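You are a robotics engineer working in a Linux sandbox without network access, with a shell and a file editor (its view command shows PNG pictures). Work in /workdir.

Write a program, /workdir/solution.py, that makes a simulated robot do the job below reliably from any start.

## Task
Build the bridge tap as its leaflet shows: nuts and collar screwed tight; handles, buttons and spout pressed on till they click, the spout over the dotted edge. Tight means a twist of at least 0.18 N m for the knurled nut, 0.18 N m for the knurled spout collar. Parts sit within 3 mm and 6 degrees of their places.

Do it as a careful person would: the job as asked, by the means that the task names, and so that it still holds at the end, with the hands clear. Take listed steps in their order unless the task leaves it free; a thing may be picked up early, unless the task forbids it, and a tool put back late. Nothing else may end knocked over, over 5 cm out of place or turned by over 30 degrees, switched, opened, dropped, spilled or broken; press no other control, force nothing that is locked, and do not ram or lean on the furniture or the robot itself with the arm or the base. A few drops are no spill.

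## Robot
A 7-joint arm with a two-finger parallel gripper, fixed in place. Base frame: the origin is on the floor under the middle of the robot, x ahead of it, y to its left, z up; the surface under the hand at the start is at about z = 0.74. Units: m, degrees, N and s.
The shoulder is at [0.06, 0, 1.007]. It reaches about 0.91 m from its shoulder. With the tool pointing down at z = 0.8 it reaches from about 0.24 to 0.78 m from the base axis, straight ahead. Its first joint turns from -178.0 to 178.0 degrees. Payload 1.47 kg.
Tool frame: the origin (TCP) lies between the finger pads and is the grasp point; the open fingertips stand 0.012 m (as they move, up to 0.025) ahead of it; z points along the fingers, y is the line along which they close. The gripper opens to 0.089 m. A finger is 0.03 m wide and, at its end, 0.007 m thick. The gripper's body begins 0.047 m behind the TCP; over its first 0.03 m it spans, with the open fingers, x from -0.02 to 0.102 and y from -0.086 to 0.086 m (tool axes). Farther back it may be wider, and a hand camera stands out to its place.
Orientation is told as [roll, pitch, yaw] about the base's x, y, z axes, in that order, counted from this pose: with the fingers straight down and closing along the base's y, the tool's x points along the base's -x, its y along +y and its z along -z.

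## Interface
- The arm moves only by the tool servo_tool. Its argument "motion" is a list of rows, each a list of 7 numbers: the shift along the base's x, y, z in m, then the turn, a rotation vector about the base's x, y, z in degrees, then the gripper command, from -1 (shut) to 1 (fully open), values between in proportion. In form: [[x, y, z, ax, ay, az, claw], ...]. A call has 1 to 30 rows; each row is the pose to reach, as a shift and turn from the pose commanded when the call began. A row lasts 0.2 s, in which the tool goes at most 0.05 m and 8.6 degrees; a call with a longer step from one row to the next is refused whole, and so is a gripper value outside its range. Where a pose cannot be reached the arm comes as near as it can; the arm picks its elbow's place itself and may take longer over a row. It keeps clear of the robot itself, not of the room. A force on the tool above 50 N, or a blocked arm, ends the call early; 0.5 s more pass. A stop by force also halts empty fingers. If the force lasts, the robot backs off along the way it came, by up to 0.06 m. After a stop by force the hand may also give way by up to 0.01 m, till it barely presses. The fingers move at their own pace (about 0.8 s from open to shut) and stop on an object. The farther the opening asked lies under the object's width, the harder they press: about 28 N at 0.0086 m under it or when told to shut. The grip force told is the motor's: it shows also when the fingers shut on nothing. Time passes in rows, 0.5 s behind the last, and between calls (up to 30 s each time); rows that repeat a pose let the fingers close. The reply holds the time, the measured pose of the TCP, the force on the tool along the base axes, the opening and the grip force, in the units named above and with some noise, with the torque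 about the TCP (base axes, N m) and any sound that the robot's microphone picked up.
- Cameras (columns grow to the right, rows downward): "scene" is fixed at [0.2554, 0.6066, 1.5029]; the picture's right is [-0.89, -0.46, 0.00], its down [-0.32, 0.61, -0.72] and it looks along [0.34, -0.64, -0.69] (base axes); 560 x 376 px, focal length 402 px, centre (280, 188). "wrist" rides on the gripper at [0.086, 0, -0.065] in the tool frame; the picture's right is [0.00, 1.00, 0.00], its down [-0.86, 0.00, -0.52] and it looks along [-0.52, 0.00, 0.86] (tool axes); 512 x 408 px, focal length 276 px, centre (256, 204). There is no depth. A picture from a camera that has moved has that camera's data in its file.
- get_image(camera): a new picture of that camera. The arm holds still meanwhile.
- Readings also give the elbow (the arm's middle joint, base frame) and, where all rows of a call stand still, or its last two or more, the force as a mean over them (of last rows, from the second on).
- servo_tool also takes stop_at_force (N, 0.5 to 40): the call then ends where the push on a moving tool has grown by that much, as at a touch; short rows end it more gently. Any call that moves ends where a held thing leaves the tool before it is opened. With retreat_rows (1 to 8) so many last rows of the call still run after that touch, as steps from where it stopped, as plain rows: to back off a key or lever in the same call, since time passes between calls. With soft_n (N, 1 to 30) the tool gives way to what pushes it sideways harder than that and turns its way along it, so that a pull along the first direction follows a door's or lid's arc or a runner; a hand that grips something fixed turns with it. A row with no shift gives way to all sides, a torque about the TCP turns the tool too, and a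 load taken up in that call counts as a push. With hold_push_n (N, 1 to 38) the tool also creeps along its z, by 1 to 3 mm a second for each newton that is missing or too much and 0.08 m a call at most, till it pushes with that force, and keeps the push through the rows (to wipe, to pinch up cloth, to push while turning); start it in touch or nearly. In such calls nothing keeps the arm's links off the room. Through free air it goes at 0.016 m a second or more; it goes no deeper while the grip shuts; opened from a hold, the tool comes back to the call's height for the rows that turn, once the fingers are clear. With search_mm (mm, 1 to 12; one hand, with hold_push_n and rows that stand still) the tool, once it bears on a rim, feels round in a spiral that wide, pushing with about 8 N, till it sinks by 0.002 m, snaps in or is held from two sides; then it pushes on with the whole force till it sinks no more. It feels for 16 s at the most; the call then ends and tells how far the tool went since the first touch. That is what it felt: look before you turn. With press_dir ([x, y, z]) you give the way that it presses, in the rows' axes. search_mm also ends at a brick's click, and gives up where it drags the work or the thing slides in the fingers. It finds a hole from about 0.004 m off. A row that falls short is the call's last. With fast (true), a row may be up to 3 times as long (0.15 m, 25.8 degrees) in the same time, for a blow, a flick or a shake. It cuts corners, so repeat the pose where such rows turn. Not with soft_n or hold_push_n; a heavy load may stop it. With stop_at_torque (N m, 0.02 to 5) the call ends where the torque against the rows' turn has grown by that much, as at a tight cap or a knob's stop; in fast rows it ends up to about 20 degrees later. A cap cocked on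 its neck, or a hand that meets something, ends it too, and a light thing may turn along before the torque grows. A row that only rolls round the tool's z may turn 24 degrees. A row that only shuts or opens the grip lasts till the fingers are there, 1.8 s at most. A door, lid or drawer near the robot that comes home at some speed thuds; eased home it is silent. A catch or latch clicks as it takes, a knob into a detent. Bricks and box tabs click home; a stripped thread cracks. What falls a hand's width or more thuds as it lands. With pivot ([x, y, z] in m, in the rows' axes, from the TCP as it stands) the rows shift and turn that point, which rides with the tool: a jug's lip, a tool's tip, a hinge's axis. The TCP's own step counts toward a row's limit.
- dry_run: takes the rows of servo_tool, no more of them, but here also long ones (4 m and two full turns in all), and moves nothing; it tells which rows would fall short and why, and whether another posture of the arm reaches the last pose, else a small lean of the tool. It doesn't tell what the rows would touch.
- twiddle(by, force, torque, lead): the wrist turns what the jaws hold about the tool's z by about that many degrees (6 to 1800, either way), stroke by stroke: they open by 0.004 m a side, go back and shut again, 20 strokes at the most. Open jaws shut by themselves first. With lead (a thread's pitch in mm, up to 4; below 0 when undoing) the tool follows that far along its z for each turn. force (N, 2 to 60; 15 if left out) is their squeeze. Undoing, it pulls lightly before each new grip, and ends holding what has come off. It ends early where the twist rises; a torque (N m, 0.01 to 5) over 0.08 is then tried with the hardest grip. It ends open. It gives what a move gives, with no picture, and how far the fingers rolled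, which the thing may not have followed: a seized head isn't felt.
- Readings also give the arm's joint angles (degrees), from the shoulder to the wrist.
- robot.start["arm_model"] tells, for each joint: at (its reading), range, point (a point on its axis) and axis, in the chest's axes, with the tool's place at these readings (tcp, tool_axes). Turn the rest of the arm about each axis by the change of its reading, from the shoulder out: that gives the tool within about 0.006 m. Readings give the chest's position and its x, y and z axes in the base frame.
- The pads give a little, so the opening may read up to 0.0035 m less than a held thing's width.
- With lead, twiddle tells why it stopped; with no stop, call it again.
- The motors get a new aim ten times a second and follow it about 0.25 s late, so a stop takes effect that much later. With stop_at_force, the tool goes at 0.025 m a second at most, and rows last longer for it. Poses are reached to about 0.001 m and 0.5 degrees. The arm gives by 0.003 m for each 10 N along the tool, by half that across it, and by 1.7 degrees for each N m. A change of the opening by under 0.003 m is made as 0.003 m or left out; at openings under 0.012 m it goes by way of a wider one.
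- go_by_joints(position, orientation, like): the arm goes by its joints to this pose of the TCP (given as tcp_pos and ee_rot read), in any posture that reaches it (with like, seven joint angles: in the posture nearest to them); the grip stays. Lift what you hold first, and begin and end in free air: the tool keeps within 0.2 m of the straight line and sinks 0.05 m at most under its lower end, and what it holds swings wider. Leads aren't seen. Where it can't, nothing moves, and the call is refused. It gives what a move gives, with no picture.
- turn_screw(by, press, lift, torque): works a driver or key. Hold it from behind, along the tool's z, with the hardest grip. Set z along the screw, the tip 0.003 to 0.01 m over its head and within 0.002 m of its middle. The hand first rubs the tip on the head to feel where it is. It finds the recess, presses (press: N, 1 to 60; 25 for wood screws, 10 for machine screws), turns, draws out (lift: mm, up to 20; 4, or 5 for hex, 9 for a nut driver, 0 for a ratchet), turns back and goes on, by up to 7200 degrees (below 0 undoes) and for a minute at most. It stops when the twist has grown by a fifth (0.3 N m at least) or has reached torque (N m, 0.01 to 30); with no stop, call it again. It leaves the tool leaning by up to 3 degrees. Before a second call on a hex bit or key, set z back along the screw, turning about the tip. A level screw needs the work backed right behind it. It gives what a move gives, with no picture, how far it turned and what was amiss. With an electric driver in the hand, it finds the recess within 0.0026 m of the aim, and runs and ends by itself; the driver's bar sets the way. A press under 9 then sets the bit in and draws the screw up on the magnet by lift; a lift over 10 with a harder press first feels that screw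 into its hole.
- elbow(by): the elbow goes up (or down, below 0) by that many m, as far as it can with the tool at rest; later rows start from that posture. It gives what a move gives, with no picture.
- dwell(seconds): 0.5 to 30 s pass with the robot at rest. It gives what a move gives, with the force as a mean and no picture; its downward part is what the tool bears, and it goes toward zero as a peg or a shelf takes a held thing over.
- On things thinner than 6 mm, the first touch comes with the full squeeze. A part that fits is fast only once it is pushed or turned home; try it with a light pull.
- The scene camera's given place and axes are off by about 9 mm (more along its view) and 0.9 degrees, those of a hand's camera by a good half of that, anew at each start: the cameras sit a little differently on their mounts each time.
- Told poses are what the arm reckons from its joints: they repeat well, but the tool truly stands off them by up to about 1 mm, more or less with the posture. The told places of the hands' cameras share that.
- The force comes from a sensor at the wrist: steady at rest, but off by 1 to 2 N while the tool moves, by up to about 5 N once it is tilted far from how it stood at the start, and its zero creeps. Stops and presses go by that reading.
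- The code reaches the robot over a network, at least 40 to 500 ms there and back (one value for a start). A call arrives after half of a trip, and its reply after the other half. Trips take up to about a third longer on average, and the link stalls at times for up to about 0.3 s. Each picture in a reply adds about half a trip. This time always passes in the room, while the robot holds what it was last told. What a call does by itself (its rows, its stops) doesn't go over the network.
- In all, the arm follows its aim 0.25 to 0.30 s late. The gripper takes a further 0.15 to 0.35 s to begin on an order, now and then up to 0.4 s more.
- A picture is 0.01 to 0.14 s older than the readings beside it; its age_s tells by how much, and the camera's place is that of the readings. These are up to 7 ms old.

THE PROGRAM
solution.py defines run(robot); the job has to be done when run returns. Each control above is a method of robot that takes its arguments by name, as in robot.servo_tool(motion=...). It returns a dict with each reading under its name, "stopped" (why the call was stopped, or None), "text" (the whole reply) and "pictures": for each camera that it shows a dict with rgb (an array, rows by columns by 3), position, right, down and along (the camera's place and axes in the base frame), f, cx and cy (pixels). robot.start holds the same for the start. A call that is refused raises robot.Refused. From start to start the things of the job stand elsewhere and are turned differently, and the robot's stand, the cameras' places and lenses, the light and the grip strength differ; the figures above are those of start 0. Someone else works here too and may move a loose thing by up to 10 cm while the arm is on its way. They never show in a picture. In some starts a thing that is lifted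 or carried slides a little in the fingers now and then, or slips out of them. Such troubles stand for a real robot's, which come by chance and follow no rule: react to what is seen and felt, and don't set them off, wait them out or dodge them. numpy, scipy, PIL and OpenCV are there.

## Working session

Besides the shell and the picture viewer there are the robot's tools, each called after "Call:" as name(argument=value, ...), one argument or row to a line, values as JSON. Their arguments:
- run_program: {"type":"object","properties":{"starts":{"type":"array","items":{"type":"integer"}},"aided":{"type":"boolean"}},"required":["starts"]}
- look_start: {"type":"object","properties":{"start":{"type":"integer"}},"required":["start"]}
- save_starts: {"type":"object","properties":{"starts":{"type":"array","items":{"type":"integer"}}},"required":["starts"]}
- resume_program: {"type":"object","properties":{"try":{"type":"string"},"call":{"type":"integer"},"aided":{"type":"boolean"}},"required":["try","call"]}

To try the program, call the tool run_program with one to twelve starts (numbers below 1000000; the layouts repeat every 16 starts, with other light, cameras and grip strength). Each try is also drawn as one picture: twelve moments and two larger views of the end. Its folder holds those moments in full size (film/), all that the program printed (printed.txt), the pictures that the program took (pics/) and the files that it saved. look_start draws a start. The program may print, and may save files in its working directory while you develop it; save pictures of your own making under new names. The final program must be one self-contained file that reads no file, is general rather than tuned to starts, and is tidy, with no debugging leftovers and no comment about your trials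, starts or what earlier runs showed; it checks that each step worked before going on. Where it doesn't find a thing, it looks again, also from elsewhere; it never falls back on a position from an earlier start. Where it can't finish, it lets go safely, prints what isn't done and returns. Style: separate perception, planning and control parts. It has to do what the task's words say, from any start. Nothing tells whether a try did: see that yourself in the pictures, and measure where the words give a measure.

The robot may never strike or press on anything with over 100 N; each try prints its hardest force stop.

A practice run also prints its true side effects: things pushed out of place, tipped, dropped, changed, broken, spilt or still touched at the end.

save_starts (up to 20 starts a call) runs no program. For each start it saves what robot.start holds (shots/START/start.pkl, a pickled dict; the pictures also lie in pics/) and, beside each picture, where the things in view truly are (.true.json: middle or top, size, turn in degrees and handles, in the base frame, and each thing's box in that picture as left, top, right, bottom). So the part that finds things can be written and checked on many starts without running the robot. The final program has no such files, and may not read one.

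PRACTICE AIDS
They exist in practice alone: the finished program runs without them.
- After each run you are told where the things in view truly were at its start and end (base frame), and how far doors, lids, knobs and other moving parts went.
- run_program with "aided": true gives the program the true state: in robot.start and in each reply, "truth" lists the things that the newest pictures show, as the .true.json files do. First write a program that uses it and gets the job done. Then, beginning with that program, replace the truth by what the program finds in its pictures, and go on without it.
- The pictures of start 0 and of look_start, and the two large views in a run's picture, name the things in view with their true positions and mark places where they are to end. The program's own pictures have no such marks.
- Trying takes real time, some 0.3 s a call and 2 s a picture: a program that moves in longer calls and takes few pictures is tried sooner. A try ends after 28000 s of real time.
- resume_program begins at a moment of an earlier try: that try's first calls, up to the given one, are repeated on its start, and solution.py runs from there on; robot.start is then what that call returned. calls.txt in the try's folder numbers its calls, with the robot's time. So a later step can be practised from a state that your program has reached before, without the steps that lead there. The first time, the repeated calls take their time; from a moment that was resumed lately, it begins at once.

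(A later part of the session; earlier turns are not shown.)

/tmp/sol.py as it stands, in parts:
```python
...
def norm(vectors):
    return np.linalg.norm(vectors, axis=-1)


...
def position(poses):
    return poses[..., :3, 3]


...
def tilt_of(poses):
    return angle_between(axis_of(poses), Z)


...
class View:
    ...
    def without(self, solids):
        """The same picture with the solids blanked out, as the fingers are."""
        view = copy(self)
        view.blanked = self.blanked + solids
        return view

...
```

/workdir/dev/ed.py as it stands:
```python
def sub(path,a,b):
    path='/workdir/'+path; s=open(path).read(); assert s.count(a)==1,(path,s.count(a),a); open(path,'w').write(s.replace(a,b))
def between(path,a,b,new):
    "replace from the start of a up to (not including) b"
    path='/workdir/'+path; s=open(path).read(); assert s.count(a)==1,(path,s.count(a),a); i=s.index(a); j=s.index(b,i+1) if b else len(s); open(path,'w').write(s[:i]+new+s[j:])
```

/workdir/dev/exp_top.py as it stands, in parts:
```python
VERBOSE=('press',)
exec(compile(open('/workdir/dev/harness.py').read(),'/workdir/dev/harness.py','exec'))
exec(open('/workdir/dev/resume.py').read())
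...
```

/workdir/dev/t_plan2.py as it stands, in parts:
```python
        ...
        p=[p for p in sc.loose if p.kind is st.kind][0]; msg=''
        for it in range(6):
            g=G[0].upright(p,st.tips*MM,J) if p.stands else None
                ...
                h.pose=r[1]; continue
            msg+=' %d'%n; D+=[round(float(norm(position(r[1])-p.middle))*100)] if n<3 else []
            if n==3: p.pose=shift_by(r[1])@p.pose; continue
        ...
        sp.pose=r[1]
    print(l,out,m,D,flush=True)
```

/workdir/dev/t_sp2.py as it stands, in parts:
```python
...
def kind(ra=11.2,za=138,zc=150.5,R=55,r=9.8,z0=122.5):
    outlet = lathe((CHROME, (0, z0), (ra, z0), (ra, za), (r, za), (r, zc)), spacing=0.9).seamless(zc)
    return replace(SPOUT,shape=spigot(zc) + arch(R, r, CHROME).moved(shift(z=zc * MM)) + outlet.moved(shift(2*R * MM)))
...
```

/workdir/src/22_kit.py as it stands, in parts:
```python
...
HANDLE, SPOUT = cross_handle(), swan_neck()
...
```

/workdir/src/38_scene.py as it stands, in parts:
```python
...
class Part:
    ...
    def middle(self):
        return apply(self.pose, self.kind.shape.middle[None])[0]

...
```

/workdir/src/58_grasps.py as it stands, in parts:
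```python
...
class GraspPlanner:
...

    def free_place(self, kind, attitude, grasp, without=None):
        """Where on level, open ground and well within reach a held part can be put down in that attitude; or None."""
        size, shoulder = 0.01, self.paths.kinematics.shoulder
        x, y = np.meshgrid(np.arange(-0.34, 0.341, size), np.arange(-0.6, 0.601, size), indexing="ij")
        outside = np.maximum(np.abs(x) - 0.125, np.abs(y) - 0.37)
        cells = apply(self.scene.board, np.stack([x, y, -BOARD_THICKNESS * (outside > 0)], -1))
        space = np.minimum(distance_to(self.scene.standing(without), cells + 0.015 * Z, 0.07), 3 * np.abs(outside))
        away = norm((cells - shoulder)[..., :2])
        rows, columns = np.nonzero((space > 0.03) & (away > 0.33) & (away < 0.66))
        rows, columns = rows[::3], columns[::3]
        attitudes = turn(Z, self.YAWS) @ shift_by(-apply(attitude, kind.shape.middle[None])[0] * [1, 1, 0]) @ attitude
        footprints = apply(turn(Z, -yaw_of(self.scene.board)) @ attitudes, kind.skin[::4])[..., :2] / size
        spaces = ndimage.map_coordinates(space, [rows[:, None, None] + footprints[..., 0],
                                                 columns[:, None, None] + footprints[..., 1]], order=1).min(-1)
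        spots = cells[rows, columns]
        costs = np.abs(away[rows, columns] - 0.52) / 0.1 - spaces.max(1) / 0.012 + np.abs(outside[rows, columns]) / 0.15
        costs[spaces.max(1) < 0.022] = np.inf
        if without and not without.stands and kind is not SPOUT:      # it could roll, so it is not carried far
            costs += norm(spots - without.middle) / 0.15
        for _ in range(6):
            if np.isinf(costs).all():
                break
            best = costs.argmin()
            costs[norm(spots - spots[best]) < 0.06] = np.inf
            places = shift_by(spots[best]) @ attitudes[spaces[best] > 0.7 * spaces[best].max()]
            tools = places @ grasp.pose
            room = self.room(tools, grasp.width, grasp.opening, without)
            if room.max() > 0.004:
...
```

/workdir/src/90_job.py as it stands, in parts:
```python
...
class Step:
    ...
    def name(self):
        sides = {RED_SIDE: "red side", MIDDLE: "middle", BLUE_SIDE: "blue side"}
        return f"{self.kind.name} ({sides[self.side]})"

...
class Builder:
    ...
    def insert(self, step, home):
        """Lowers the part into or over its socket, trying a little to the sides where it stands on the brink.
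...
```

```bash
cd /workdir; cat > /tmp/e.py <<'E'
import sys; sys.path.insert(0,'/workdir/dev')
from ed import *
sub('dev/t_plan2.py',"D+=[round(float(norm(position(r[1])-p.middle))*100)] if n<3 else []","D+=['%s t%.0f %d (%.2f,%.2f)>(%.2f,%.2f)'%(p.kind.name.split()[-1],tilt_of(p.pose),norm(position(r[1])-p.middle)*100,*p.middle[:2],*position(r[1])[:2])] if n<3 and norm(position(r[1])-p.middle)>.3 else []")
E
python3 /tmp/e.py; cd dev; export OMP_NUM_THREADS=1; (timeout 560 python3 t_plan2.py 0 1 2 3 4 5 6 7 > /tmp/a0.txt 2>&1 &) ; timeout 560 python3 t_plan2.py 8 9 10 11 12 13 14 15 > /tmp/a1.txt 2>&1; sleep 8; cat /tmp/a0.txt /tmp/a1.txt
```

```text
0 [] ok30 ['cartridge t74 35 (0.80,-0.17)>(0.45,-0.21)', 'button t0 75 (0.66,-0.42)>(0.47,0.32)']
1 [] ok45 ['cartridge t69 35 (0.80,-0.08)>(0.47,-0.20)']
2 [] ok45 ['bush t0 37 (0.79,0.12)>(0.47,0.32)']
3 [] ok30 ['bush t0 61 (0.79,0.21)>(0.47,-0.32)']
4 ['cross handle H0(spout) 0'] ok45 ['cartridge t0 32 (0.75,-0.22)>(0.45,-0.34)', 'shroud t0 62 (0.63,-0.32)>(0.49,0.29)', 'handle t55 32 (0.78,-0.29)>(0.46,-0.35)']
5 [] ok30 ['nut t0 74 (0.52,-0.57)>(0.55,0.17)', 'shroud t0 61 (0.76,-0.40)>(0.54,0.18)', 'handle t0 47 (0.66,-0.49)>(0.57,-0.02)']
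6 [] ok45 ['shroud t0 54 (0.79,-0.11)>(0.46,0.33)']
7 [] ok45 ['shroud t0 43 (0.56,-0.52)>(0.13,-0.52)']
8 ['valve shroud H0(spout) 0'] ok30 ['seat t0 41 (0.80,-0.06)>(0.47,-0.32)', 'shroud t22 36 (0.78,-0.27)>(0.46,-0.11)']
9 [] ok30 ['bush t0 54 (0.80,0.12)>(0.47,-0.32)']
10 ['knurled nut H3(spout) 3 0', 'red button 1'] ok30 ['cartridge t91 35 (0.78,0.04)>(0.53,-0.21)', 'nut t0 75 (0.68,0.52)>(0.63,-0.24)', 'shroud t0 63 (0.69,0.39)>(0.63,-0.25)', 'button t0 54 (0.56,0.52)>(0.59,-0.03)']
11 [] ok45 ['shroud t0 37 (0.69,0.07)>(0.51,-0.26)', 'shroud t0 33 (0.84,-0.23)>(0.51,-0.26)']
12 ['valve shroud H0(spout) 0'] ok30 ['seat t0 47 (0.80,-0.03)>(0.47,0.31)', 'shroud t0 35 (0.81,-0.30)>(0.46,-0.34)']
13 [] ok30 ['shroud t0 64 (0.75,-0.30)>(0.49,0.29)']
14 ['cross handle H0(spout) 0'] ok45 ['handle t0 33 (0.80,-0.31)>(0.46,-0.33)']
15 ['red cartridge H0(spout) 0'] ok45 ['cartridge t0 67 (0.79,-0.19)>(0.42,0.37)']
```

```bash
cd /workdir; cat > /tmp/e.py <<'E'
import sys; sys.path.insert(0,'/workdir/dev')
from ed import *
sub('src/58_grasps.py',"""        if without and not without.stands and kind is not SPOUT:      # it could roll, so it is not carried far
            costs += norm(spots - without.middle) / 0.15
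""","""        if without and kind is not SPOUT:
            costs += self._carrying_cost(without, spots)
""")
sub('src/58_grasps.py',"""    def free_place(self, kind""","""    def _carrying_cost(self, part, spots):
        \"\"\"A small part can roll away if it falls, so its way is kept short; one that stands has to go elsewhere.\"\"\"
        there, onward = norm(spots - part.middle), norm(spots - position(self.scene.body))
        return np.where(part.stands & (there < 0.12), np.inf, there / 0.15 + onward / 0.3)

    def free_place(self, kind""")
sub('dev/t_plan2.py',"norm(position(r[1])-p.middle)>.3","norm(position(r[1])-p.middle)>.0")
E
python3 /tmp/e.py; cd dev; export OMP_NUM_THREADS=1; (timeout 560 python3 t_plan2.py 0 1 2 3 4 5 6 7 > /tmp/a0.txt 2>&1 &) ; timeout 560 python3 t_plan2.py 8 9 10 11 12 13 14 15 > /tmp/a1.txt 2>&1; sleep 8; cat /tmp/a0.txt /tmp/a1.txt | sed -E "s/ \([-0-9.,]+\)>/>/g; s/'//g"
```

```text
0 [] ok30 [cartridge t74 33>(0.47,-0.17), cartridge t90 1>(0.47,-0.19), cartridge t89 12>(0.47,0.32), handle t0 19>(0.47,-0.31), button t0 18>(0.55,-0.27)]
1 [] ok45 [cartridge t69 33>(0.47,-0.14), cartridge t90 1>(0.47,-0.17), shroud t23 7>(0.56,0.20), button t0 20>(0.55,-0.25)]
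2 [] ok45 [bush t0 12>(0.67,0.17)]
3 [] ok30 [seat t0 22>(0.47,-0.30), cartridge t91 8>(0.55,0.16), nut t32 4>(0.47,0.26), nut t38 8>(0.46,-0.33), bush t0 22>(0.56,0.18), collar t90 14>(0.56,0.20)]
4 [cross handle H0(spout) 0] ok45 [cartridge t0 31>(0.47,-0.34), shroud t0 18>(0.45,-0.34), handle t55 32>(0.46,-0.35), button t179 9>(0.56,0.18), button t90 0>(0.55,0.18)]
5 [] ok30 [nut t0 14>(0.46,-0.44), shroud t26 8>(0.46,-0.17), shroud t0 32>(0.47,-0.26), handle t0 26>(0.42,-0.39)]
6 [] ok45 [nut t37 7>(0.56,0.22), nut t38 18>(0.47,-0.29), shroud t0 34>(0.47,-0.23), collar t27 17>(0.56,0.18)]
7 [] ok45 [seat t0 20>(0.17,-0.51), cartridge t89 5>(0.61,-0.10), nut t36 20>(0.14,-0.52), shroud t0 24>(0.51,-0.28), button t180 1>(0.22,-0.46), button t90 0>(0.23,-0.45), button t178 2>(0.55,-0.14), button t90 0>(0.54,-0.13)]
8 [valve shroud H0(spout) 0] ok30 [seat t0 38>(0.47,-0.26), cartridge t0 22>(0.47,-0.29), shroud t22 36>(0.46,-0.11), collar t0 16>(0.56,0.24)]
9 [] ok30 [shroud t21 4>(0.47,0.26), button t53 3>(0.47,-0.32), bush t0 33>(0.48,0.22)]
10 [knurled nut H3(spout) 3 0, red button 1] ok30 [cartridge t91 21>(0.58,-0.01), nut t33 23>(0.53,-0.22), nut t0 51>(0.58,0.01), shroud t0 40>(0.58,0.00), button t0 26>(0.51,0.26)]
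11 [] ok45 [nut t30 25>(0.52,-0.25), shroud t0 22>(0.52,-0.07), shroud t0 33>(0.51,-0.26), button t51 2>(0.53,0.16), collar t29 3>(0.52,0.02)]
12 [valve shroud H0(spout) 0] ok30 [seat t0 32>(0.47,0.01), nut t30 4>(0.47,-0.22), shroud t0 35>(0.46,-0.34)]
13 [] ok30 [nut t31 3>(0.47,0.07), shroud t0 29>(0.46,-0.28)]
14 [cross handle H0(spout) 0] ok45 [nut t40 9>(0.45,0.35), shroud t29 24>(0.56,-0.27), handle t0 22>(0.57,-0.27)]
15 [red cartridge H0(spout) 0] ok45 [cartridge t0 24>(0.55,-0.16), shroud t31 4>(0.47,0.07), button t0 17>(0.55,-0.17), button t179 1>(0.49,0.31), button t90 0>(0.48,0.31), bush t51 22>(0.55,0.25)]
```

```bash
cd /workdir; sed -e 's/for it in range(6):/flipped=not st.kind.two_faced\n        for it in range(9):/' -e 's/^            if g:$/            if g and not flipped: flipped=True; p.pose=p.pose@st.kind.flip; g=None\n            if g:/' -e 's/print(l,out,m,D,flush=True)/print(l,out,m,[x for x in D if x[:4] in ("seat","bush")],flush=True)/' dev/t_plan2.py > dev/t_plan3.py; cd dev; export OMP_NUM_THREADS=1; (timeout 560 python3 t_plan3.py 0 1 2 3 4 5 6 7 > /tmp/a0.txt 2>&1 &) ; timeout 560 python3 t_plan3.py 8 9 10 11 12 13 14 15 > /tmp/a1.txt 2>&1; sleep 12; cat /tmp/a0.txt /tmp/a1.txt | sed -E "s/ \([-0-9.,]+\)>\([-0-9.,]+\)//g; s/'//g"
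```

```text
0 [] ok30 [seat t180 6, seat t90 1, seat t180 25, seat t90 1, bush t180 25, bush t90 0]
1 [] ok45 [seat t180 6, seat t90 1, seat t180 24, seat t90 0, bush t180 21, bush t90 0]
2 [] ok45 [seat t180 16, seat t90 2, seat t180 12, seat t90 1, bush t0 12, bush t180 4, bush t90 0, bush t90 1]
3 [] ok30 [seat t180 1, seat t90 0, seat t0 22, seat t180 1, seat t90 0, bush t0 22, bush t180 2, bush t90 0]
4 [cross handle H0(spout) 0] ok45 [seat t180 14, seat t90 0, seat t180 10, seat t90 1, bush t180 14, bush t90 0]
5 [] ok30 [seat t180 2, seat t90 0, seat t180 8, seat t90 1, bush t180 17, bush t90 0]
6 [] ok45 [seat t180 9, seat t90 0, seat t180 26, seat t90 1, bush t180 19, bush t90 0]
7 [] ok45 [seat t180 4, seat t90 1, seat t0 20, seat t180 1, seat t90 1, bush t180 19, bush t90 0]
8 [valve shroud H0(spout) 0] ok30 [seat t180 5, seat t90 1, seat t0 38, seat t180 1, seat t90 1, bush t180 20, bush t90 0]
9 [] ok30 [seat t180 4, seat t90 1, seat t180 8, seat t90 1, bush t0 33, bush t180 0, bush t90 0]
10 [knurled nut H3(spout) 3 0, red button 1] ok30 [seat t180 8, seat t90 0, seat t180 35, seat t90 0, bush t180 2, bush t90 1]
11 [] ok45 [seat t180 7, seat t90 0, seat t180 11, seat t90 0, seat t90 1, bush t180 15, bush t90 1]
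12 [valve shroud H0(spout) 0] ok30 [seat t180 6, seat t90 1, seat t0 32, seat t180 1, seat t90 1, bush t180 8, bush t90 1]
13 [] ok30 [seat t180 5, seat t90 0, seat t180 18, seat t90 1, bush t180 17, bush t90 0]
14 [cross handle H0(spout) 0] ok45 [seat t180 6, seat t90 1, seat t180 26, seat t90 0, bush t180 21, bush t90 0]
15 [red cartridge H0(spout) 0] ok45 [seat t180 9, seat t90 0, seat t180 15, seat t90 0, bush t51 22, bush t180 0, bush t90 0]
```

```bash
cd /workdir; python3 dev/build.py; rm -rf /tmp/src_bak040; cp -r src /tmp/src_bak040; python3 -c "import solution; print('imports ok')"
```

```text
undefined set()
unused ['run', '_']
foreign attrs on own objects set()
2703 lines; long: 0
imports ok
```

Call:
run_program(
  starts=[242,244,248,250,252,253,254,255,265,261],
  aided=false,
)

```text
start 242: the program ran to its end; ended at 2243 s after 953 calls; force stops 0; side effects: none; picture: runs/040_start242/film.png
truly, at the start (base frame, m): valve seat middle [0.597, 0.212, 0.757], turned -136.0 degrees; red tap cartridge middle [0.579, -0.286, 0.779], turned 89.0 degrees; valve shroud middle [0.624, 0.13, 0.765], turned -162.0 degrees; valve seat middle [0.597, -0.222, 0.757], turned 11.0 degrees; blue tap cartridge middle [0.519, 0.242, 0.779], turned -178.0 degrees; valve shroud middle [0.734, -0.059, 0.765], turned -179.0 degrees; spout bush middle [0.788, 0.125, 0.746], turned -120.0 degrees; knurled nut middle [0.566, 0.305, 0.758], turned -5.0 degrees; cross handle middle [0.646, 0.279, 0.766], turned 145.0 degrees; red index button middle [0.524, -0.34, 0.76], turned -29.0 degrees; knurled nut middle [0.533, -0.032, 0.758], turned 142.0 degrees; cross handle middle [0.645, -0.315, 0.766], turned -90.0 degrees; blue index button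 middle [0.518, 0.107, 0.76], turned -29.0 degrees; knurled spout collar middle [0.528, 0.177, 0.762], turned 130.0 degrees; swan neck spout middle [0.728, -0.315, 0.863], turned 0.0 degrees
truly, at the end (base frame, m): valve shroud middle [0.64, 0.041, 0.865], turned -174.0 degrees; valve shroud middle [0.64, -0.139, 0.865], turned 165.0 degrees; cross handle middle [0.64, -0.14, 0.896], turned 90.0 degrees; red index button middle [0.64, 0.04, 0.912], turned 20.0 degrees; cross handle middle [0.64, 0.04, 0.896], turned 0.0 degrees; blue index button middle [0.64, -0.14, 0.912], turned -58.0 degrees; knurled spout collar middle [0.64, -0.05, 0.876], turned 98.0 degrees; swan neck spout middle [0.585, -0.049, 0.955], turned -90.0 degrees; tap body middle [0.64, -0.05, 0.814], turned -90.0 degrees; tap kit board middle [0.64, -0.05, 0.808], turned -90.0 degrees; tap leaflet middle [0.928, 0.035, 0.873], turned -87.0 degrees
mounted: valve seat (red side)
mounted: valve seat (blue side)
mounted: red cartridge (red side)
mounted: blue cartridge (blue side)
mounted: knurled nut (red side)
mounted: knurled nut (blue side)
mounted: valve shroud (red side)
mounted: valve shroud (blue side)
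mounted: cross handle (red side)
mounted: cross handle (blue side)
mounted: red button (red side)
mounted: blue button (blue side)
mounted: spout bush (middle)
mounted: spout collar (middle)
mounted: spout (middle)

start 244: the program ran to its end; ended at 2397 s after 1020 calls; force stops 0; side effects: none; picture: runs/040_start244/film.png
truly, at the start (base frame, m): valve seat middle [0.656, 0.022, 0.757], turned 91.0 degrees; red tap cartridge middle [0.754, -0.218, 0.779], turned 99.0 degrees; valve shroud middle [0.522, -0.097, 0.765], turned -89.0 degrees; valve seat middle [0.571, -0.415, 0.757], turned -34.0 degrees; blue tap cartridge middle [0.609, 0.062, 0.779], turned -90.0 degrees; valve shroud middle [0.63, -0.316, 0.765], turned 85.0 degrees; spout bush middle [0.714, 0.063, 0.758], turned 115.0 degrees; knurled nut middle [0.528, 0.174, 0.758], turned 105.0 degrees; cross handle middle [0.536, 0.024, 0.766], turned -19.0 degrees; red index button middle [0.527, -0.266, 0.76], turned -59.0 degrees; knurled nut middle [0.54, -0.516, 0.758], turned -67.0 degrees; cross handle middle [0.783, -0.291, 0.757], turned 53.0 degrees; blue index button middle [0.611, 0.259, 0.748], turned 87.0 degrees; knurled spout collar middle [0.725, 0.125, 0.762], turned -90.0 degrees; swan neck spout middle [0.728, -0.415, 0.863], turned 0.0 degrees; tap body middle [0.64, -0.15, 0.814], turned -90.0 degrees
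truly, at the end (base frame, m): valve shroud middle [0.641, -0.06, 0.865], turned -90.0 degrees; valve shroud middle [0.64, -0.24, 0.865], turned 163.0 degrees; cross handle middle [0.64, -0.06, 0.896], turned 0.0 degrees; red index button middle [0.64, -0.06, 0.912], turned -28.0 degrees; cross handle middle [0.64, -0.24, 0.896], turned 0.0 degrees; blue index button middle [0.64, -0.24, 0.912], turned 52.0 degrees; knurled spout collar middle [0.64, -0.15, 0.876], turned -119.0 degrees; swan neck spout middle [0.585, -0.15, 0.955], turned -90.0 degrees; tap body middle [0.64, -0.15, 0.814], turned -90.0 degrees; tap kit board middle [0.64, -0.15, 0.808], turned -90.0 degrees; tap leaflet middle [0.934, -0.199, 0.873], turned -89.0 degrees
mounted: valve seat (red side)
mounted: valve seat (blue side)
mounted: red cartridge (red side)
mounted: blue cartridge (blue side)
mounted: knurled nut (red side)
mounted: knurled nut (blue side)
mounted: valve shroud (red side)
mounted: valve shroud (blue side)
mounted: cross handle (red side)
mounted: cross handle (blue side)
mounted: red button (red side)
mounted: blue button (blue side)
mounted: spout bush (middle)
mounted: spout collar (middle)
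mounted: spout (middle)

start 248: the program ran to its end; ended at 2390 s after 1228 calls; force stops 0; side effects: none; picture: runs/040_start248/film.png
truly, at the start (base frame, m): valve seat middle [0.539, 0.153, 0.757], turned -138.0 degrees; red tap cartridge middle [0.668, -0.194, 0.779], turned -65.0 degrees; valve shroud middle [0.645, 0.185, 0.765], turned -90.0 degrees; valve seat middle [0.797, -0.059, 0.745], turned -43.0 degrees; blue tap cartridge middle [0.54, 0.247, 0.779], turned -120.0 degrees; valve shroud middle [0.783, -0.276, 0.76], turned 77.0 degrees; spout bush middle [0.735, 0.113, 0.758], turned -43.0 degrees; knurled nut middle [0.61, 0.258, 0.758], turned 100.0 degrees; cross handle middle [0.534, 0.005, 0.766], turned -122.0 degrees; red index button middle [0.535, -0.184, 0.76], turned -56.0 degrees; knurled nut middle [0.52, -0.12, 0.758], turned -28.0 degrees; cross handle middle [0.647, -0.28, 0.766], turned -99.0 degrees; blue index button middle [0.675, 0.255, 0.76], turned -107.0 degrees; knurled spout collar middle [0.725, 0.275, 0.762], turned -90.0 degrees; swan neck spout middle [0.728, -0.265, 0.863], turned 0.0 degrees; tap body middle [0.64, 0.0, 0.814], turned -90.0 degrees
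truly, at the end (base frame, m): valve shroud middle [0.641, 0.09, 0.865], turned -97.0 degrees; valve shroud middle [0.641, -0.09, 0.865], turned 53.0 degrees; cross handle middle [0.64, 0.09, 0.896], turned -179.0 degrees; red index button middle [0.64, 0.09, 0.912], turned -38.0 degrees; cross handle middle [0.64, -0.09, 0.896], turned 1.0 degrees; knurled spout collar middle [0.64, 0.0, 0.876], turned -84.0 degrees; swan neck spout middle [0.585, 0.0, 0.955], turned -90.0 degrees; tap body middle [0.64, 0.0, 0.814], turned -90.0 degrees; tap kit board middle [0.64, 0.0, 0.808], turned -90.0 degrees; tap leaflet middle [0.933, -0.01, 0.873], turned -89.0 degrees
mounted: valve seat (red side)
mounted: valve seat (blue side)
mounted: red cartridge (red side)
mounted: blue cartridge (blue side)
mounted: knurled nut (red side)
trying again, as the knurled nut (blue side) is not home
mounted: knurled nut (blue side)
mounted: valve shroud (red side)
trying again, as the valve shroud does not show where it was
mounted: valve shroud (blue side)
mounted: cross handle (red side)
mounted: cross handle (blue side)
mounted: red button (red side)
mounted: blue button (blue side)
mounted: spout bush (middle)
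mounted: spout collar (middle)
mounted: spout (middle)

start 250: the program ran to its end; ended at 2519 s after 1166 calls; force stops 0; side effects: none; picture: runs/040_start250/film.png
truly, at the start (base frame, m): valve seat middle [0.548, -0.073, 0.757], turned 24.0 degrees; red tap cartridge middle [0.619, 0.408, 0.779], turned -13.0 degrees; valve shroud middle [0.708, 0.138, 0.765], turned -88.0 degrees; valve seat middle [0.505, 0.348, 0.757], turned 129.0 degrees; blue tap cartridge middle [0.782, 0.042, 0.752], turned 92.0 degrees; valve shroud middle [0.691, 0.387, 0.765], turned 107.0 degrees; spout bush middle [0.499, -0.025, 0.758], turned -137.0 degrees; knurled nut middle [0.742, -0.126, 0.755], turned -79.0 degrees; cross handle middle [0.654, -0.061, 0.766], turned -84.0 degrees; red index button middle [0.561, 0.519, 0.76], turned -119.0 degrees; knurled nut middle [0.719, 0.547, 0.758], turned -151.0 degrees; cross handle middle [0.605, 0.465, 0.766], turned 90.0 degrees; blue index button middle [0.741, -0.179, 0.748], turned -23.0 degrees; knurled spout collar middle [0.603, -0.13, 0.762], turned 120.0 degrees; swan neck spout middle [0.522, 0.465, 0.863], turned 180.0 degrees
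truly, at the end (base frame, m): valve shroud middle [0.61, 0.11, 0.865], turned -95.0 degrees; valve shroud middle [0.611, 0.29, 0.865], turned 104.0 degrees; cross handle middle [0.61, 0.11, 0.896], turned -90.0 degrees; red index button middle [0.61, 0.11, 0.912], turned -167.0 degrees; cross handle middle [0.61, 0.29, 0.896], turned 91.0 degrees; blue index button middle [0.61, 0.29, 0.912], turned 25.0 degrees; knurled spout collar middle [0.61, 0.2, 0.876], turned 154.0 degrees; swan neck spout middle [0.665, 0.2, 0.955], turned 90.0 degrees; tap body middle [0.61, 0.2, 0.814], turned 90.0 degrees; tap kit board middle [0.61, 0.2, 0.808], turned 90.0 degrees; tap leaflet middle [0.344, 0.293, 0.873], turned 87.0 degrees
mounted: valve seat (red side)
mounted: valve seat (blue side)
mounted: red cartridge (red side)
mounted: blue cartridge (blue side)
mounted: knurled nut (red side)
mounted: knurled nut (blue side)
mounted: valve shroud (red side)
mounted: valve shroud (blue side)
mounted: cross handle (red side)
mounted: cross handle (blue side)
trying again, as the red button is out of reach
mounted: red button (red side)
mounted: blue button (blue side)
mounted: spout bush (middle)
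mounted: spout collar (middle)
mounted: spout (middle)

start 252: the program ran to its end; ended at 2154 s after 1033 calls; force stops 0; side effects: none; picture: runs/040_start252/film.png
truly, at the start (base frame, m): valve seat middle [0.533, -0.023, 0.757], turned -6.0 degrees; red tap cartridge middle [0.743, -0.074, 0.779], turned -147.0 degrees; valve shroud middle [0.731, 0.226, 0.765], turned -8.0 degrees; valve seat middle [0.796, -0.033, 0.745], turned -43.0 degrees; blue tap cartridge middle [0.516, -0.076, 0.779], turned 4.0 degrees; valve shroud middle [0.809, -0.306, 0.753], turned -67.0 degrees; spout bush middle [0.754, 0.154, 0.758], turned 104.0 degrees; knurled nut middle [0.574, 0.245, 0.758], turned 27.0 degrees; cross handle middle [0.657, 0.314, 0.766], turned -60.0 degrees; red index button middle [0.599, -0.38, 0.76], turned 82.0 degrees; knurled nut middle [0.506, -0.205, 0.754], turned -103.0 degrees; cross handle middle [0.569, -0.291, 0.766], turned 31.0 degrees; blue index button middle [0.538, 0.087, 0.76], turned -52.0 degrees; knurled spout collar middle [0.551, 0.18, 0.762], turned -129.0 degrees; swan neck spout middle [0.728, -0.315, 0.863], turned 0.0 degrees
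truly, at the end (base frame, m): valve shroud middle [0.641, -0.14, 0.865], turned -36.0 degrees; valve shroud middle [0.641, 0.04, 0.865], turned -45.0 degrees; cross handle middle [0.64, -0.14, 0.896], turned -90.0 degrees; red index button middle [0.64, 0.04, 0.912], turned 112.0 degrees; cross handle middle [0.64, 0.04, 0.896], turned 90.0 degrees; blue index button middle [0.64, -0.14, 0.912], turned -76.0 degrees; knurled spout collar middle [0.64, -0.05, 0.876], turned -157.0 degrees; swan neck spout middle [0.585, -0.05, 0.955], turned -90.0 degrees; tap body middle [0.64, -0.05, 0.814], turned -90.0 degrees; tap kit board middle [0.64, -0.05, 0.808], turned -90.0 degrees; tap leaflet middle [0.925, -0.001, 0.873], turned -90.0 degrees
mounted: valve seat (red side)
mounted: valve seat (blue side)
mounted: red cartridge (red side)
mounted: blue cartridge (blue side)
mounted: knurled nut (red side)
mounted: knurled nut (blue side)
mounted: valve shroud (red side)
mounted: valve shroud (blue side)
mounted: cross handle (red side)
mounted: cross handle (blue side)
mounted: red button (red side)
mounted: blue button (blue side)
mounted: spout bush (middle)
mounted: spout collar (middle)
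mounted: spout (middle)

start 253: the program ran to its end; ended at 2120 s after 1105 calls; force stops 0; side effects: none; picture: runs/040_start253/film.png
truly, at the start (base frame, m): valve seat middle [0.617, 0.149, 0.757], turned -24.0 degrees; red tap cartridge middle [0.723, -0.224, 0.779], turned -156.0 degrees; valve shroud middle [0.668, 0.061, 0.765], turned 11.0 degrees; valve seat middle [0.632, -0.322, 0.757], turned 111.0 degrees; blue tap cartridge middle [0.54, -0.117, 0.779], turned 60.0 degrees; valve shroud middle [0.751, -0.301, 0.765], turned 30.0 degrees; spout bush middle [0.735, 0.1, 0.758], turned -49.0 degrees; knurled nut middle [0.507, 0.069, 0.755], turned 16.0 degrees; cross handle middle [0.522, 0.176, 0.766], turned -21.0 degrees; red index button middle [0.52, -0.375, 0.76], turned 51.0 degrees; knurled nut middle [0.549, -0.276, 0.758], turned 176.0 degrees; cross handle middle [0.584, -0.387, 0.766], turned -149.0 degrees; blue index button middle [0.571, 0.012, 0.76], turned -108.0 degrees; knurled spout collar middle [0.681, 0.123, 0.762], turned 171.0 degrees; swan neck spout middle [0.728, -0.415, 0.863], turned 0.0 degrees; tap body middle [0.64, -0.15, 0.814], turned -90.0 degrees
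truly, at the end (base frame, m): valve shroud middle [0.641, -0.061, 0.865], turned -3.0 degrees; valve shroud middle [0.64, -0.241, 0.865], turned 60.0 degrees; cross handle middle [0.64, -0.06, 0.896], turned -91.0 degrees; red index button middle [0.64, -0.06, 0.912], turned 92.0 degrees; cross handle middle [0.64, -0.24, 0.896], turned -90.0 degrees; knurled spout collar middle [0.64, -0.15, 0.876], turned 134.0 degrees; swan neck spout middle [0.585, -0.151, 0.955], turned -90.0 degrees; tap body middle [0.64, -0.15, 0.814], turned -90.0 degrees; tap kit board middle [0.64, -0.15, 0.808], turned -90.0 degrees; tap leaflet middle [0.909, -0.211, 0.873], turned -86.0 degrees
mounted: valve seat (red side)
mounted: valve seat (blue side)
mounted: red cartridge (red side)
mounted: blue cartridge (blue side)
mounted: knurled nut (red side)
mounted: knurled nut (blue side)
mounted: valve shroud (red side)
trying again, as the valve shroud (blue side) does not show in its place
mounted: valve shroud (blue side)
mounted: cross handle (red side)
mounted: cross handle (blue side)
mounted: red button (red side)
mounted: blue button (blue side)
mounted: spout bush (middle)
mounted: spout collar (middle)
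mounted: spout (middle)

start 254: the program did not end by itself; ended at 70 s after 50 calls; force stops 0; side effects: none; picture: runs/040_start254/film.png
truly, at the start (base frame, m): valve seat middle [0.538, -0.082, 0.757], turned 180.0 degrees; red tap cartridge middle [0.639, -0.266, 0.779], turned -14.0 degrees; valve shroud middle [0.681, 0.136, 0.765], turned 179.0 degrees; valve seat middle [0.748, -0.076, 0.757], turned 91.0 degrees; blue tap cartridge middle [0.702, 0.221, 0.779], turned -19.0 degrees; valve shroud middle [0.774, -0.161, 0.763], turned 81.0 degrees; spout bush middle [0.76, 0.124, 0.758], turned 96.0 degrees; knurled nut middle [0.541, 0.324, 0.757], turned 175.0 degrees; cross handle middle [0.645, 0.215, 0.766], turned -90.0 degrees; red index button middle [0.66, -0.385, 0.76], turned -90.0 degrees; knurled nut middle [0.541, -0.352, 0.758], turned -51.0 degrees; cross handle middle [0.796, -0.313, 0.754], turned -86.0 degrees; blue index button middle [0.599, 0.275, 0.76], turned 38.0 degrees; knurled spout collar middle [0.532, 0.263, 0.762], turned -5.0 degrees; swan neck spout middle [0.728, -0.315, 0.863], turned 0.0 degrees
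truly, at the end (base frame, m): valve seat middle [0.538, -0.082, 0.757], turned 180.0 degrees; red tap cartridge middle [0.639, -0.266, 0.779], turned -14.0 degrees; valve seat middle [0.748, -0.076, 0.757], turned 91.0 degrees; valve shroud middle [0.774, -0.161, 0.763], turned 81.0 degrees; spout bush middle [0.76, 0.124, 0.758], turned 96.0 degrees; cross handle middle [0.645, 0.215, 0.766], turned -90.0 degrees; red index button middle [0.66, -0.385, 0.76], turned -90.0 degrees; knurled nut middle [0.541, -0.352, 0.758], turned -51.0 degrees; cross handle middle [0.796, -0.313, 0.754], turned -86.0 degrees; blue index button middle [0.599, 0.275, 0.76], turned 38.0 degrees; knurled spout collar middle [0.532, 0.263, 0.762], turned -5.0 degrees; swan neck spout middle [0.728, -0.315, 0.863], turned 0.0 degrees; tap body middle [0.64, -0.05, 0.814], turned -90.0 degrees; tap kit board middle [0.64, -0.05, 0.808], turned -90.0 degrees; tap leaflet middle [0.907, 0.013, 0.873], turned -90.0 degrees

start 255: the program ran to its end; ended at 1785 s after 1036 calls; force stops 0; side effects: wt button1 on the floor; picture: runs/040_start255/film.png
truly, at the start (base frame, m): valve seat middle [0.67, 0.236, 0.757], turned 114.0 degrees; red tap cartridge middle [0.789, -0.194, 0.767], turned -142.0 degrees; valve shroud middle [0.506, 0.055, 0.763], turned 23.0 degrees; valve seat middle [0.557, -0.011, 0.757], turned -108.0 degrees; blue tap cartridge middle [0.524, 0.184, 0.779], turned -95.0 degrees; valve shroud middle [0.738, 0.006, 0.765], turned 63.0 degrees; spout bush middle [0.774, 0.29, 0.752], turned -162.0 degrees; knurled nut middle [0.556, 0.397, 0.758], turned 39.0 degrees; cross handle middle [0.645, 0.315, 0.766], turned -90.0 degrees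; red index button middle [0.686, -0.274, 0.76], turned 112.0 degrees; knurled nut middle [0.568, -0.316, 0.758], turned -78.0 degrees; cross handle middle [0.608, -0.244, 0.766], turned 152.0 degrees; blue index button middle [0.488, 0.295, 0.748], turned 151.0 degrees; knurled spout collar middle [0.63, 0.389, 0.762], turned -151.0 degrees; swan neck spout middle [0.728, -0.215, 0.863], turned 0.0 degrees
truly, at the end (base frame, m): valve shroud middle [0.64, 0.14, 0.865], turned -130.0 degrees; valve shroud middle [0.64, -0.04, 0.865], turned 58.0 degrees; spout bush middle [0.774, 0.29, 0.751], turned -160.0 degrees; cross handle middle [0.64, -0.04, 0.896], turned -180.0 degrees; red index button middle [0.64, 0.14, 0.912], turned -165.0 degrees; cross handle middle [0.64, 0.14, 0.896], turned -180.0 degrees; knurled spout collar middle [0.63, 0.389, 0.762], turned -151.0 degrees; swan neck spout middle [0.46, -0.342, 0.752], turned 27.0 degrees; tap body middle [0.64, 0.05, 0.814], turned -90.0 degrees; tap kit board middle [0.64, 0.05, 0.808], turned -90.0 degrees; tap leaflet middle [0.916, 0.117, 0.873], turned -91.0 degrees
mounted: valve seat (red side)
mounted: valve seat (blue side)
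mounted: red cartridge (red side)
mounted: blue cartridge (blue side)
mounted: knurled nut (red side)
trying again, as the knurled nut is not in the fingers as it should be
mounted: knurled nut (blue side)
mounted: valve shroud (red side)
mounted: valve shroud (blue side)
mounted: cross handle (red side)
mounted: cross handle (blue side)
mounted: red button (red side)
trying again, as a move fell short: the held thing left the tool; the commanded pose is now the measured one
trying again, as the blue button is not in the fingers as it should be
stopped, as no blue button is to be found; not done: blue button (blue side), spout bush (middle), spout collar (middle), spout (middle)

start 265: the program ran to its end; ended at 2660 s after 1499 calls; force stops 0; side effects: none; picture: runs/040_start265/film.png
truly, at the start (base frame, m): valve seat middle [0.521, -0.116, 0.757], turned 119.0 degrees; red tap cartridge middle [0.551, -0.3, 0.779], turned 171.0 degrees; valve shroud middle [0.5, 0.24, 0.761], turned -100.0 degrees; valve seat middle [0.565, -0.18, 0.757], turned -90.0 degrees; blue tap cartridge middle [0.54, 0.027, 0.779], turned 99.0 degrees; valve shroud middle [0.748, -0.101, 0.765], turned -178.0 degrees; spout bush middle [0.797, 0.121, 0.746], turned -130.0 degrees; knurled nut middle [0.665, 0.26, 0.758], turned -52.0 degrees; cross handle middle [0.542, 0.119, 0.766], turned 7.0 degrees; red index button middle [0.437, -0.332, 0.749], turned 19.0 degrees; knurled nut middle [0.59, -0.35, 0.758], turned -14.0 degrees; cross handle middle [0.642, -0.197, 0.766], turned 33.0 degrees; blue index button middle [0.664, 0.191, 0.76], turned 123.0 degrees; knurled spout collar middle [0.594, 0.243, 0.762], turned -57.0 degrees; swan neck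 spout middle [0.728, -0.265, 0.863], turned 0.0 degrees; tap body middle [0.64, 0.0, 0.814], turned -90.0 degrees
truly, at the end (base frame, m): valve shroud middle [0.641, 0.09, 0.865], turned -115.0 degrees; valve shroud middle [0.64, -0.091, 0.865], turned -179.0 degrees; cross handle middle [0.64, 0.09, 0.896], turned 0.0 degrees; red index button middle [0.64, 0.09, 0.912], turned 0.0 degrees; cross handle middle [0.64, -0.09, 0.896], turned 0.0 degrees; blue index button middle [0.64, -0.09, 0.912], turned 89.0 degrees; knurled spout collar middle [0.64, 0.0, 0.876], turned -89.0 degrees; swan neck spout middle [0.585, -0.001, 0.955], turned -89.0 degrees; tap body middle [0.64, 0.0, 0.814], turned -90.0 degrees; tap kit board middle [0.64, 0.0, 0.808], turned -90.0 degrees; tap leaflet middle [0.918, -0.081, 0.873], turned -89.0 degrees
mounted: valve seat (red side)
mounted: valve seat (blue side)
mounted: red cartridge (red side)
mounted: blue cartridge (blue side)
mounted: knurled nut (red side)
mounted: knurled nut (blue side)
mounted: valve shroud (red side)
trying again, as the valve shroud does not show where it was
mounted: valve shroud (blue side)
trying again, as a move fell short: stopped in row 8: the held thing left the tool; the commanded pose is now the measured one
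trying again, as the cross handle is not in the fingers as it should be
mounted: cross handle (red side)
mounted: cross handle (blue side)
trying again, as a move fell short: stopped in row 8: the held thing left the tool; the commanded pose is now the measured one
trying again, as the red button is not in the fingers as it should be
mounted: red button (red side)
mounted: blue button (blue side)
mounted: spout bush (middle)
mounted: spout collar (middle)
mounted: spout (middle)

start 261: the program did not end by itself; ended at 58 s after 48 calls; force stops 0; side effects: none; picture: runs/040_start261/film.png
truly, at the start (base frame, m): valve seat middle [0.555, -0.039, 0.757], turned -94.0 degrees; red tap cartridge middle [0.555, -0.426, 0.779], turned -120.0 degrees; valve shroud middle [0.503, -0.101, 0.762], turned -40.0 degrees; valve seat middle [0.556, -0.208, 0.757], turned -179.0 degrees; blue tap cartridge middle [0.644, -0.059, 0.779], turned -111.0 degrees; valve shroud middle [0.763, -0.399, 0.765], turned 11.0 degrees; spout bush middle [0.736, -0.109, 0.758], turned 46.0 degrees; knurled nut middle [0.587, 0.101, 0.758], turned -128.0 degrees; cross handle middle [0.645, 0.015, 0.766], turned -90.0 degrees; red index button middle [0.524, -0.353, 0.76], turned 89.0 degrees; knurled nut middle [0.52, -0.571, 0.758], turned 167.0 degrees; cross handle middle [0.665, -0.491, 0.766], turned 115.0 degrees; blue index button middle [0.66, 0.085, 0.76], turned -90.0 degrees; knurled spout collar middle [0.725, 0.025, 0.762], turned -90.0 degrees; swan neck spout middle [0.728, -0.515, 0.863], turned 0.0 degrees; tap body middle [0.64, -0.25, 0.814], turned -90.0 degrees
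truly, at the end (base frame, m): valve seat middle [0.555, -0.039, 0.757], turned -94.0 degrees; red tap cartridge middle [0.555, -0.426, 0.779], turned -120.0 degrees; valve shroud middle [0.503, -0.101, 0.762], turned -40.0 degrees; valve seat middle [0.556, -0.208, 0.757], turned -179.0 degrees; blue tap cartridge middle [0.644, -0.059, 0.779], turned -111.0 degrees; valve shroud middle [0.763, -0.399, 0.765], turned 11.0 degrees; spout bush middle [0.736, -0.109, 0.758], turned 46.0 degrees; knurled nut middle [0.587, 0.101, 0.758], turned -128.0 degrees; cross handle middle [0.645, 0.015, 0.766], turned -90.0 degrees; red index button middle [0.524, -0.353, 0.76], turned 89.0 degrees; knurled nut middle [0.52, -0.571, 0.758], turned 167.0 degrees; cross handle middle [0.665, -0.491, 0.766], turned 115.0 degrees; blue index button middle [0.66, 0.085, 0.76], turned -90.0 degrees; knurled spout collar middle [0.725, 0.025, 0.762], turned -90.0 degrees; swan neck spout middle [0.728, -0.515, 0.863], turned 0.0 degrees; tap body middle [0.64, -0.25, 0.814], turned -90.0 degrees
```

```bash
cd /workdir; for s in 254 261; do echo == $s; ls -la --time-style=full-iso runs/040_start$s | cut -c24-; cat runs/040_start$s/printed.txt; tail -4 runs/040_start$s/calls.txt; ls runs/040_start$s/pics | grep png | tr '\n' ' '; echo; done; for d in runs/039_* runs/040_*; do echo $d $(stat -c %y $d/film.png | cut -c12-19) $(awk '{if($2-p>m){m=$2-p;c=$1};p=$2} END{print "maxgap",m,"at",c}' $d/calls.txt); done; free -m; df -h /workdir /tmp | cat; ps aux --sort=-rss | head -6 | cut -c1-160; dmesg 2>/dev/null | tail -5; cat /sys/fs/cgroup/memory.events /sys/fs/cgroup/memory.max 2>/dev/null
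```

```text
== 254

ent    4096 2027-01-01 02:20:28.465155927 +0000 .
ent    4096 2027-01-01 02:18:49.281151185 +0000 ..
ent    1055 1970-01-01 00:00:00.000000000 +0000 calls.txt
ent    4096 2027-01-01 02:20:27.917155901 +0000 film
ent 1680961 1970-01-01 00:00:00.000000000 +0000 film.png
ent    4096 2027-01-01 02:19:14.246693825 +0000 pics
ent       0 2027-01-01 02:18:19.541638259 +0000 printed.txt
ent  136599 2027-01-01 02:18:19.248602962 +0000 solution.py
47 64.9 s get_image
48 68.3 s go_by_joints
49 69.7 s servo_tool
50 69.8 s get_image
000_scene.png 000_wrist.png 007_wrist.png 012_wrist.png 015_wrist.png 019_wrist.png 022_wrist.png 026_wrist.png 031_wrist.png 034_wrist.png 038_wrist.png 042_wrist.png 046_wrist.png 050_wrist.png 054_wrist.png 057_wrist.png 061_wrist.png 
== 261

ent    4096 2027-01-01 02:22:33.701161914 +0000 .
ent    4096 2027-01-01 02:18:49.281151185 +0000 ..
ent    1007 1970-01-01 00:00:00.000000000 +0000 calls.txt
ent    4096 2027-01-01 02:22:33.089161885 +0000 film
ent 1608830 1970-01-01 00:00:00.000000000 +0000 film.png
ent    4096 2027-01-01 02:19:22.153432457 +0000 pics
ent       0 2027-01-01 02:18:36.329415694 +0000 printed.txt
ent  136599 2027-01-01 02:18:36.035097346 +0000 solution.py
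45 53.4 s get_image
46 56.3 s go_by_joints
47 57.6 s servo_tool
48 57.7 s get_image
000_scene.png 000_wrist.png 007_wrist.png 010_wrist.png 014_wrist.png 017_wrist.png 021_wrist.png 024_wrist.png 028_wrist.png 032_wrist.png 035_wrist.png 039_wrist.png 043_wrist.png 046_wrist.png 050_wrist.png 053_wrist.png 057_wrist.png 
runs/039_start240 00:00:00 maxgap 37.8 at 1010
runs/039_start241 00:00:00 maxgap 32 at 51
runs/039_start243 00:00:00 maxgap 40.3 at 1083
runs/039_start245 00:00:00 maxgap 31.7 at 51
runs/039_start246 00:00:00 maxgap 32.5 at 50
runs/039_start247 00:00:00 maxgap 38.1 at 1088
runs/039_start249 00:00:00 maxgap 31.7 at 49
runs/039_start251 00:00:00 maxgap 39.9 at 482
runs/040_start242 00:00:00 maxgap 37.3 at 899
runs/040_start244 00:00:00 maxgap 33.2 at 49
runs/040_start248 00:00:00 maxgap 39.8 at 468
runs/040_start250 00:00:00 maxgap 38.9 at 1109
runs/040_start252 00:00:00 maxgap 31.9 at 50
runs/040_start253 00:00:00 maxgap 37.1 at 1048
runs/040_start254 00:00:00 maxgap 4.3 at 42
runs/040_start255 00:00:00 maxgap 38.2 at 445
runs/040_start261 00:00:00 maxgap 4.3 at 40
runs/040_start265 00:00:00 maxgap 31.4 at 54
               total        used        free      shared  buff/cache   available
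Mem:            3984         309        3745          13         108        3675
Swap:              0           0           0
Filesystem      Size  Used Avail Use% Mounted on
/dev/vda        252G   15G   67G  18% /
/dev/vda        252G   15G   67G  18% /
USER       PID %CPU %MEM    VSZ   RSS TTY      STAT START   TIME COMMAND
root         1  0.4  0.3  68412 15316 ?        S<Ll  2026   7:35 /process_api --firecracker-init --addr 0.0.0.0:2024 --max-ws-buffer-size 32768 --block-local-co
agent    19088  0.0  0.1   7112  4204 ?        R    04:34   0:00 ps aux --sort=-rss
agent      448  0.0  0.0   6220  3480 ?        Ss    2026   0:01 bash /dev/fd/3
agent    18995  0.0  0.0   6220  3472 ?        S    04:34   0:00 bash /dev/fd/3
```

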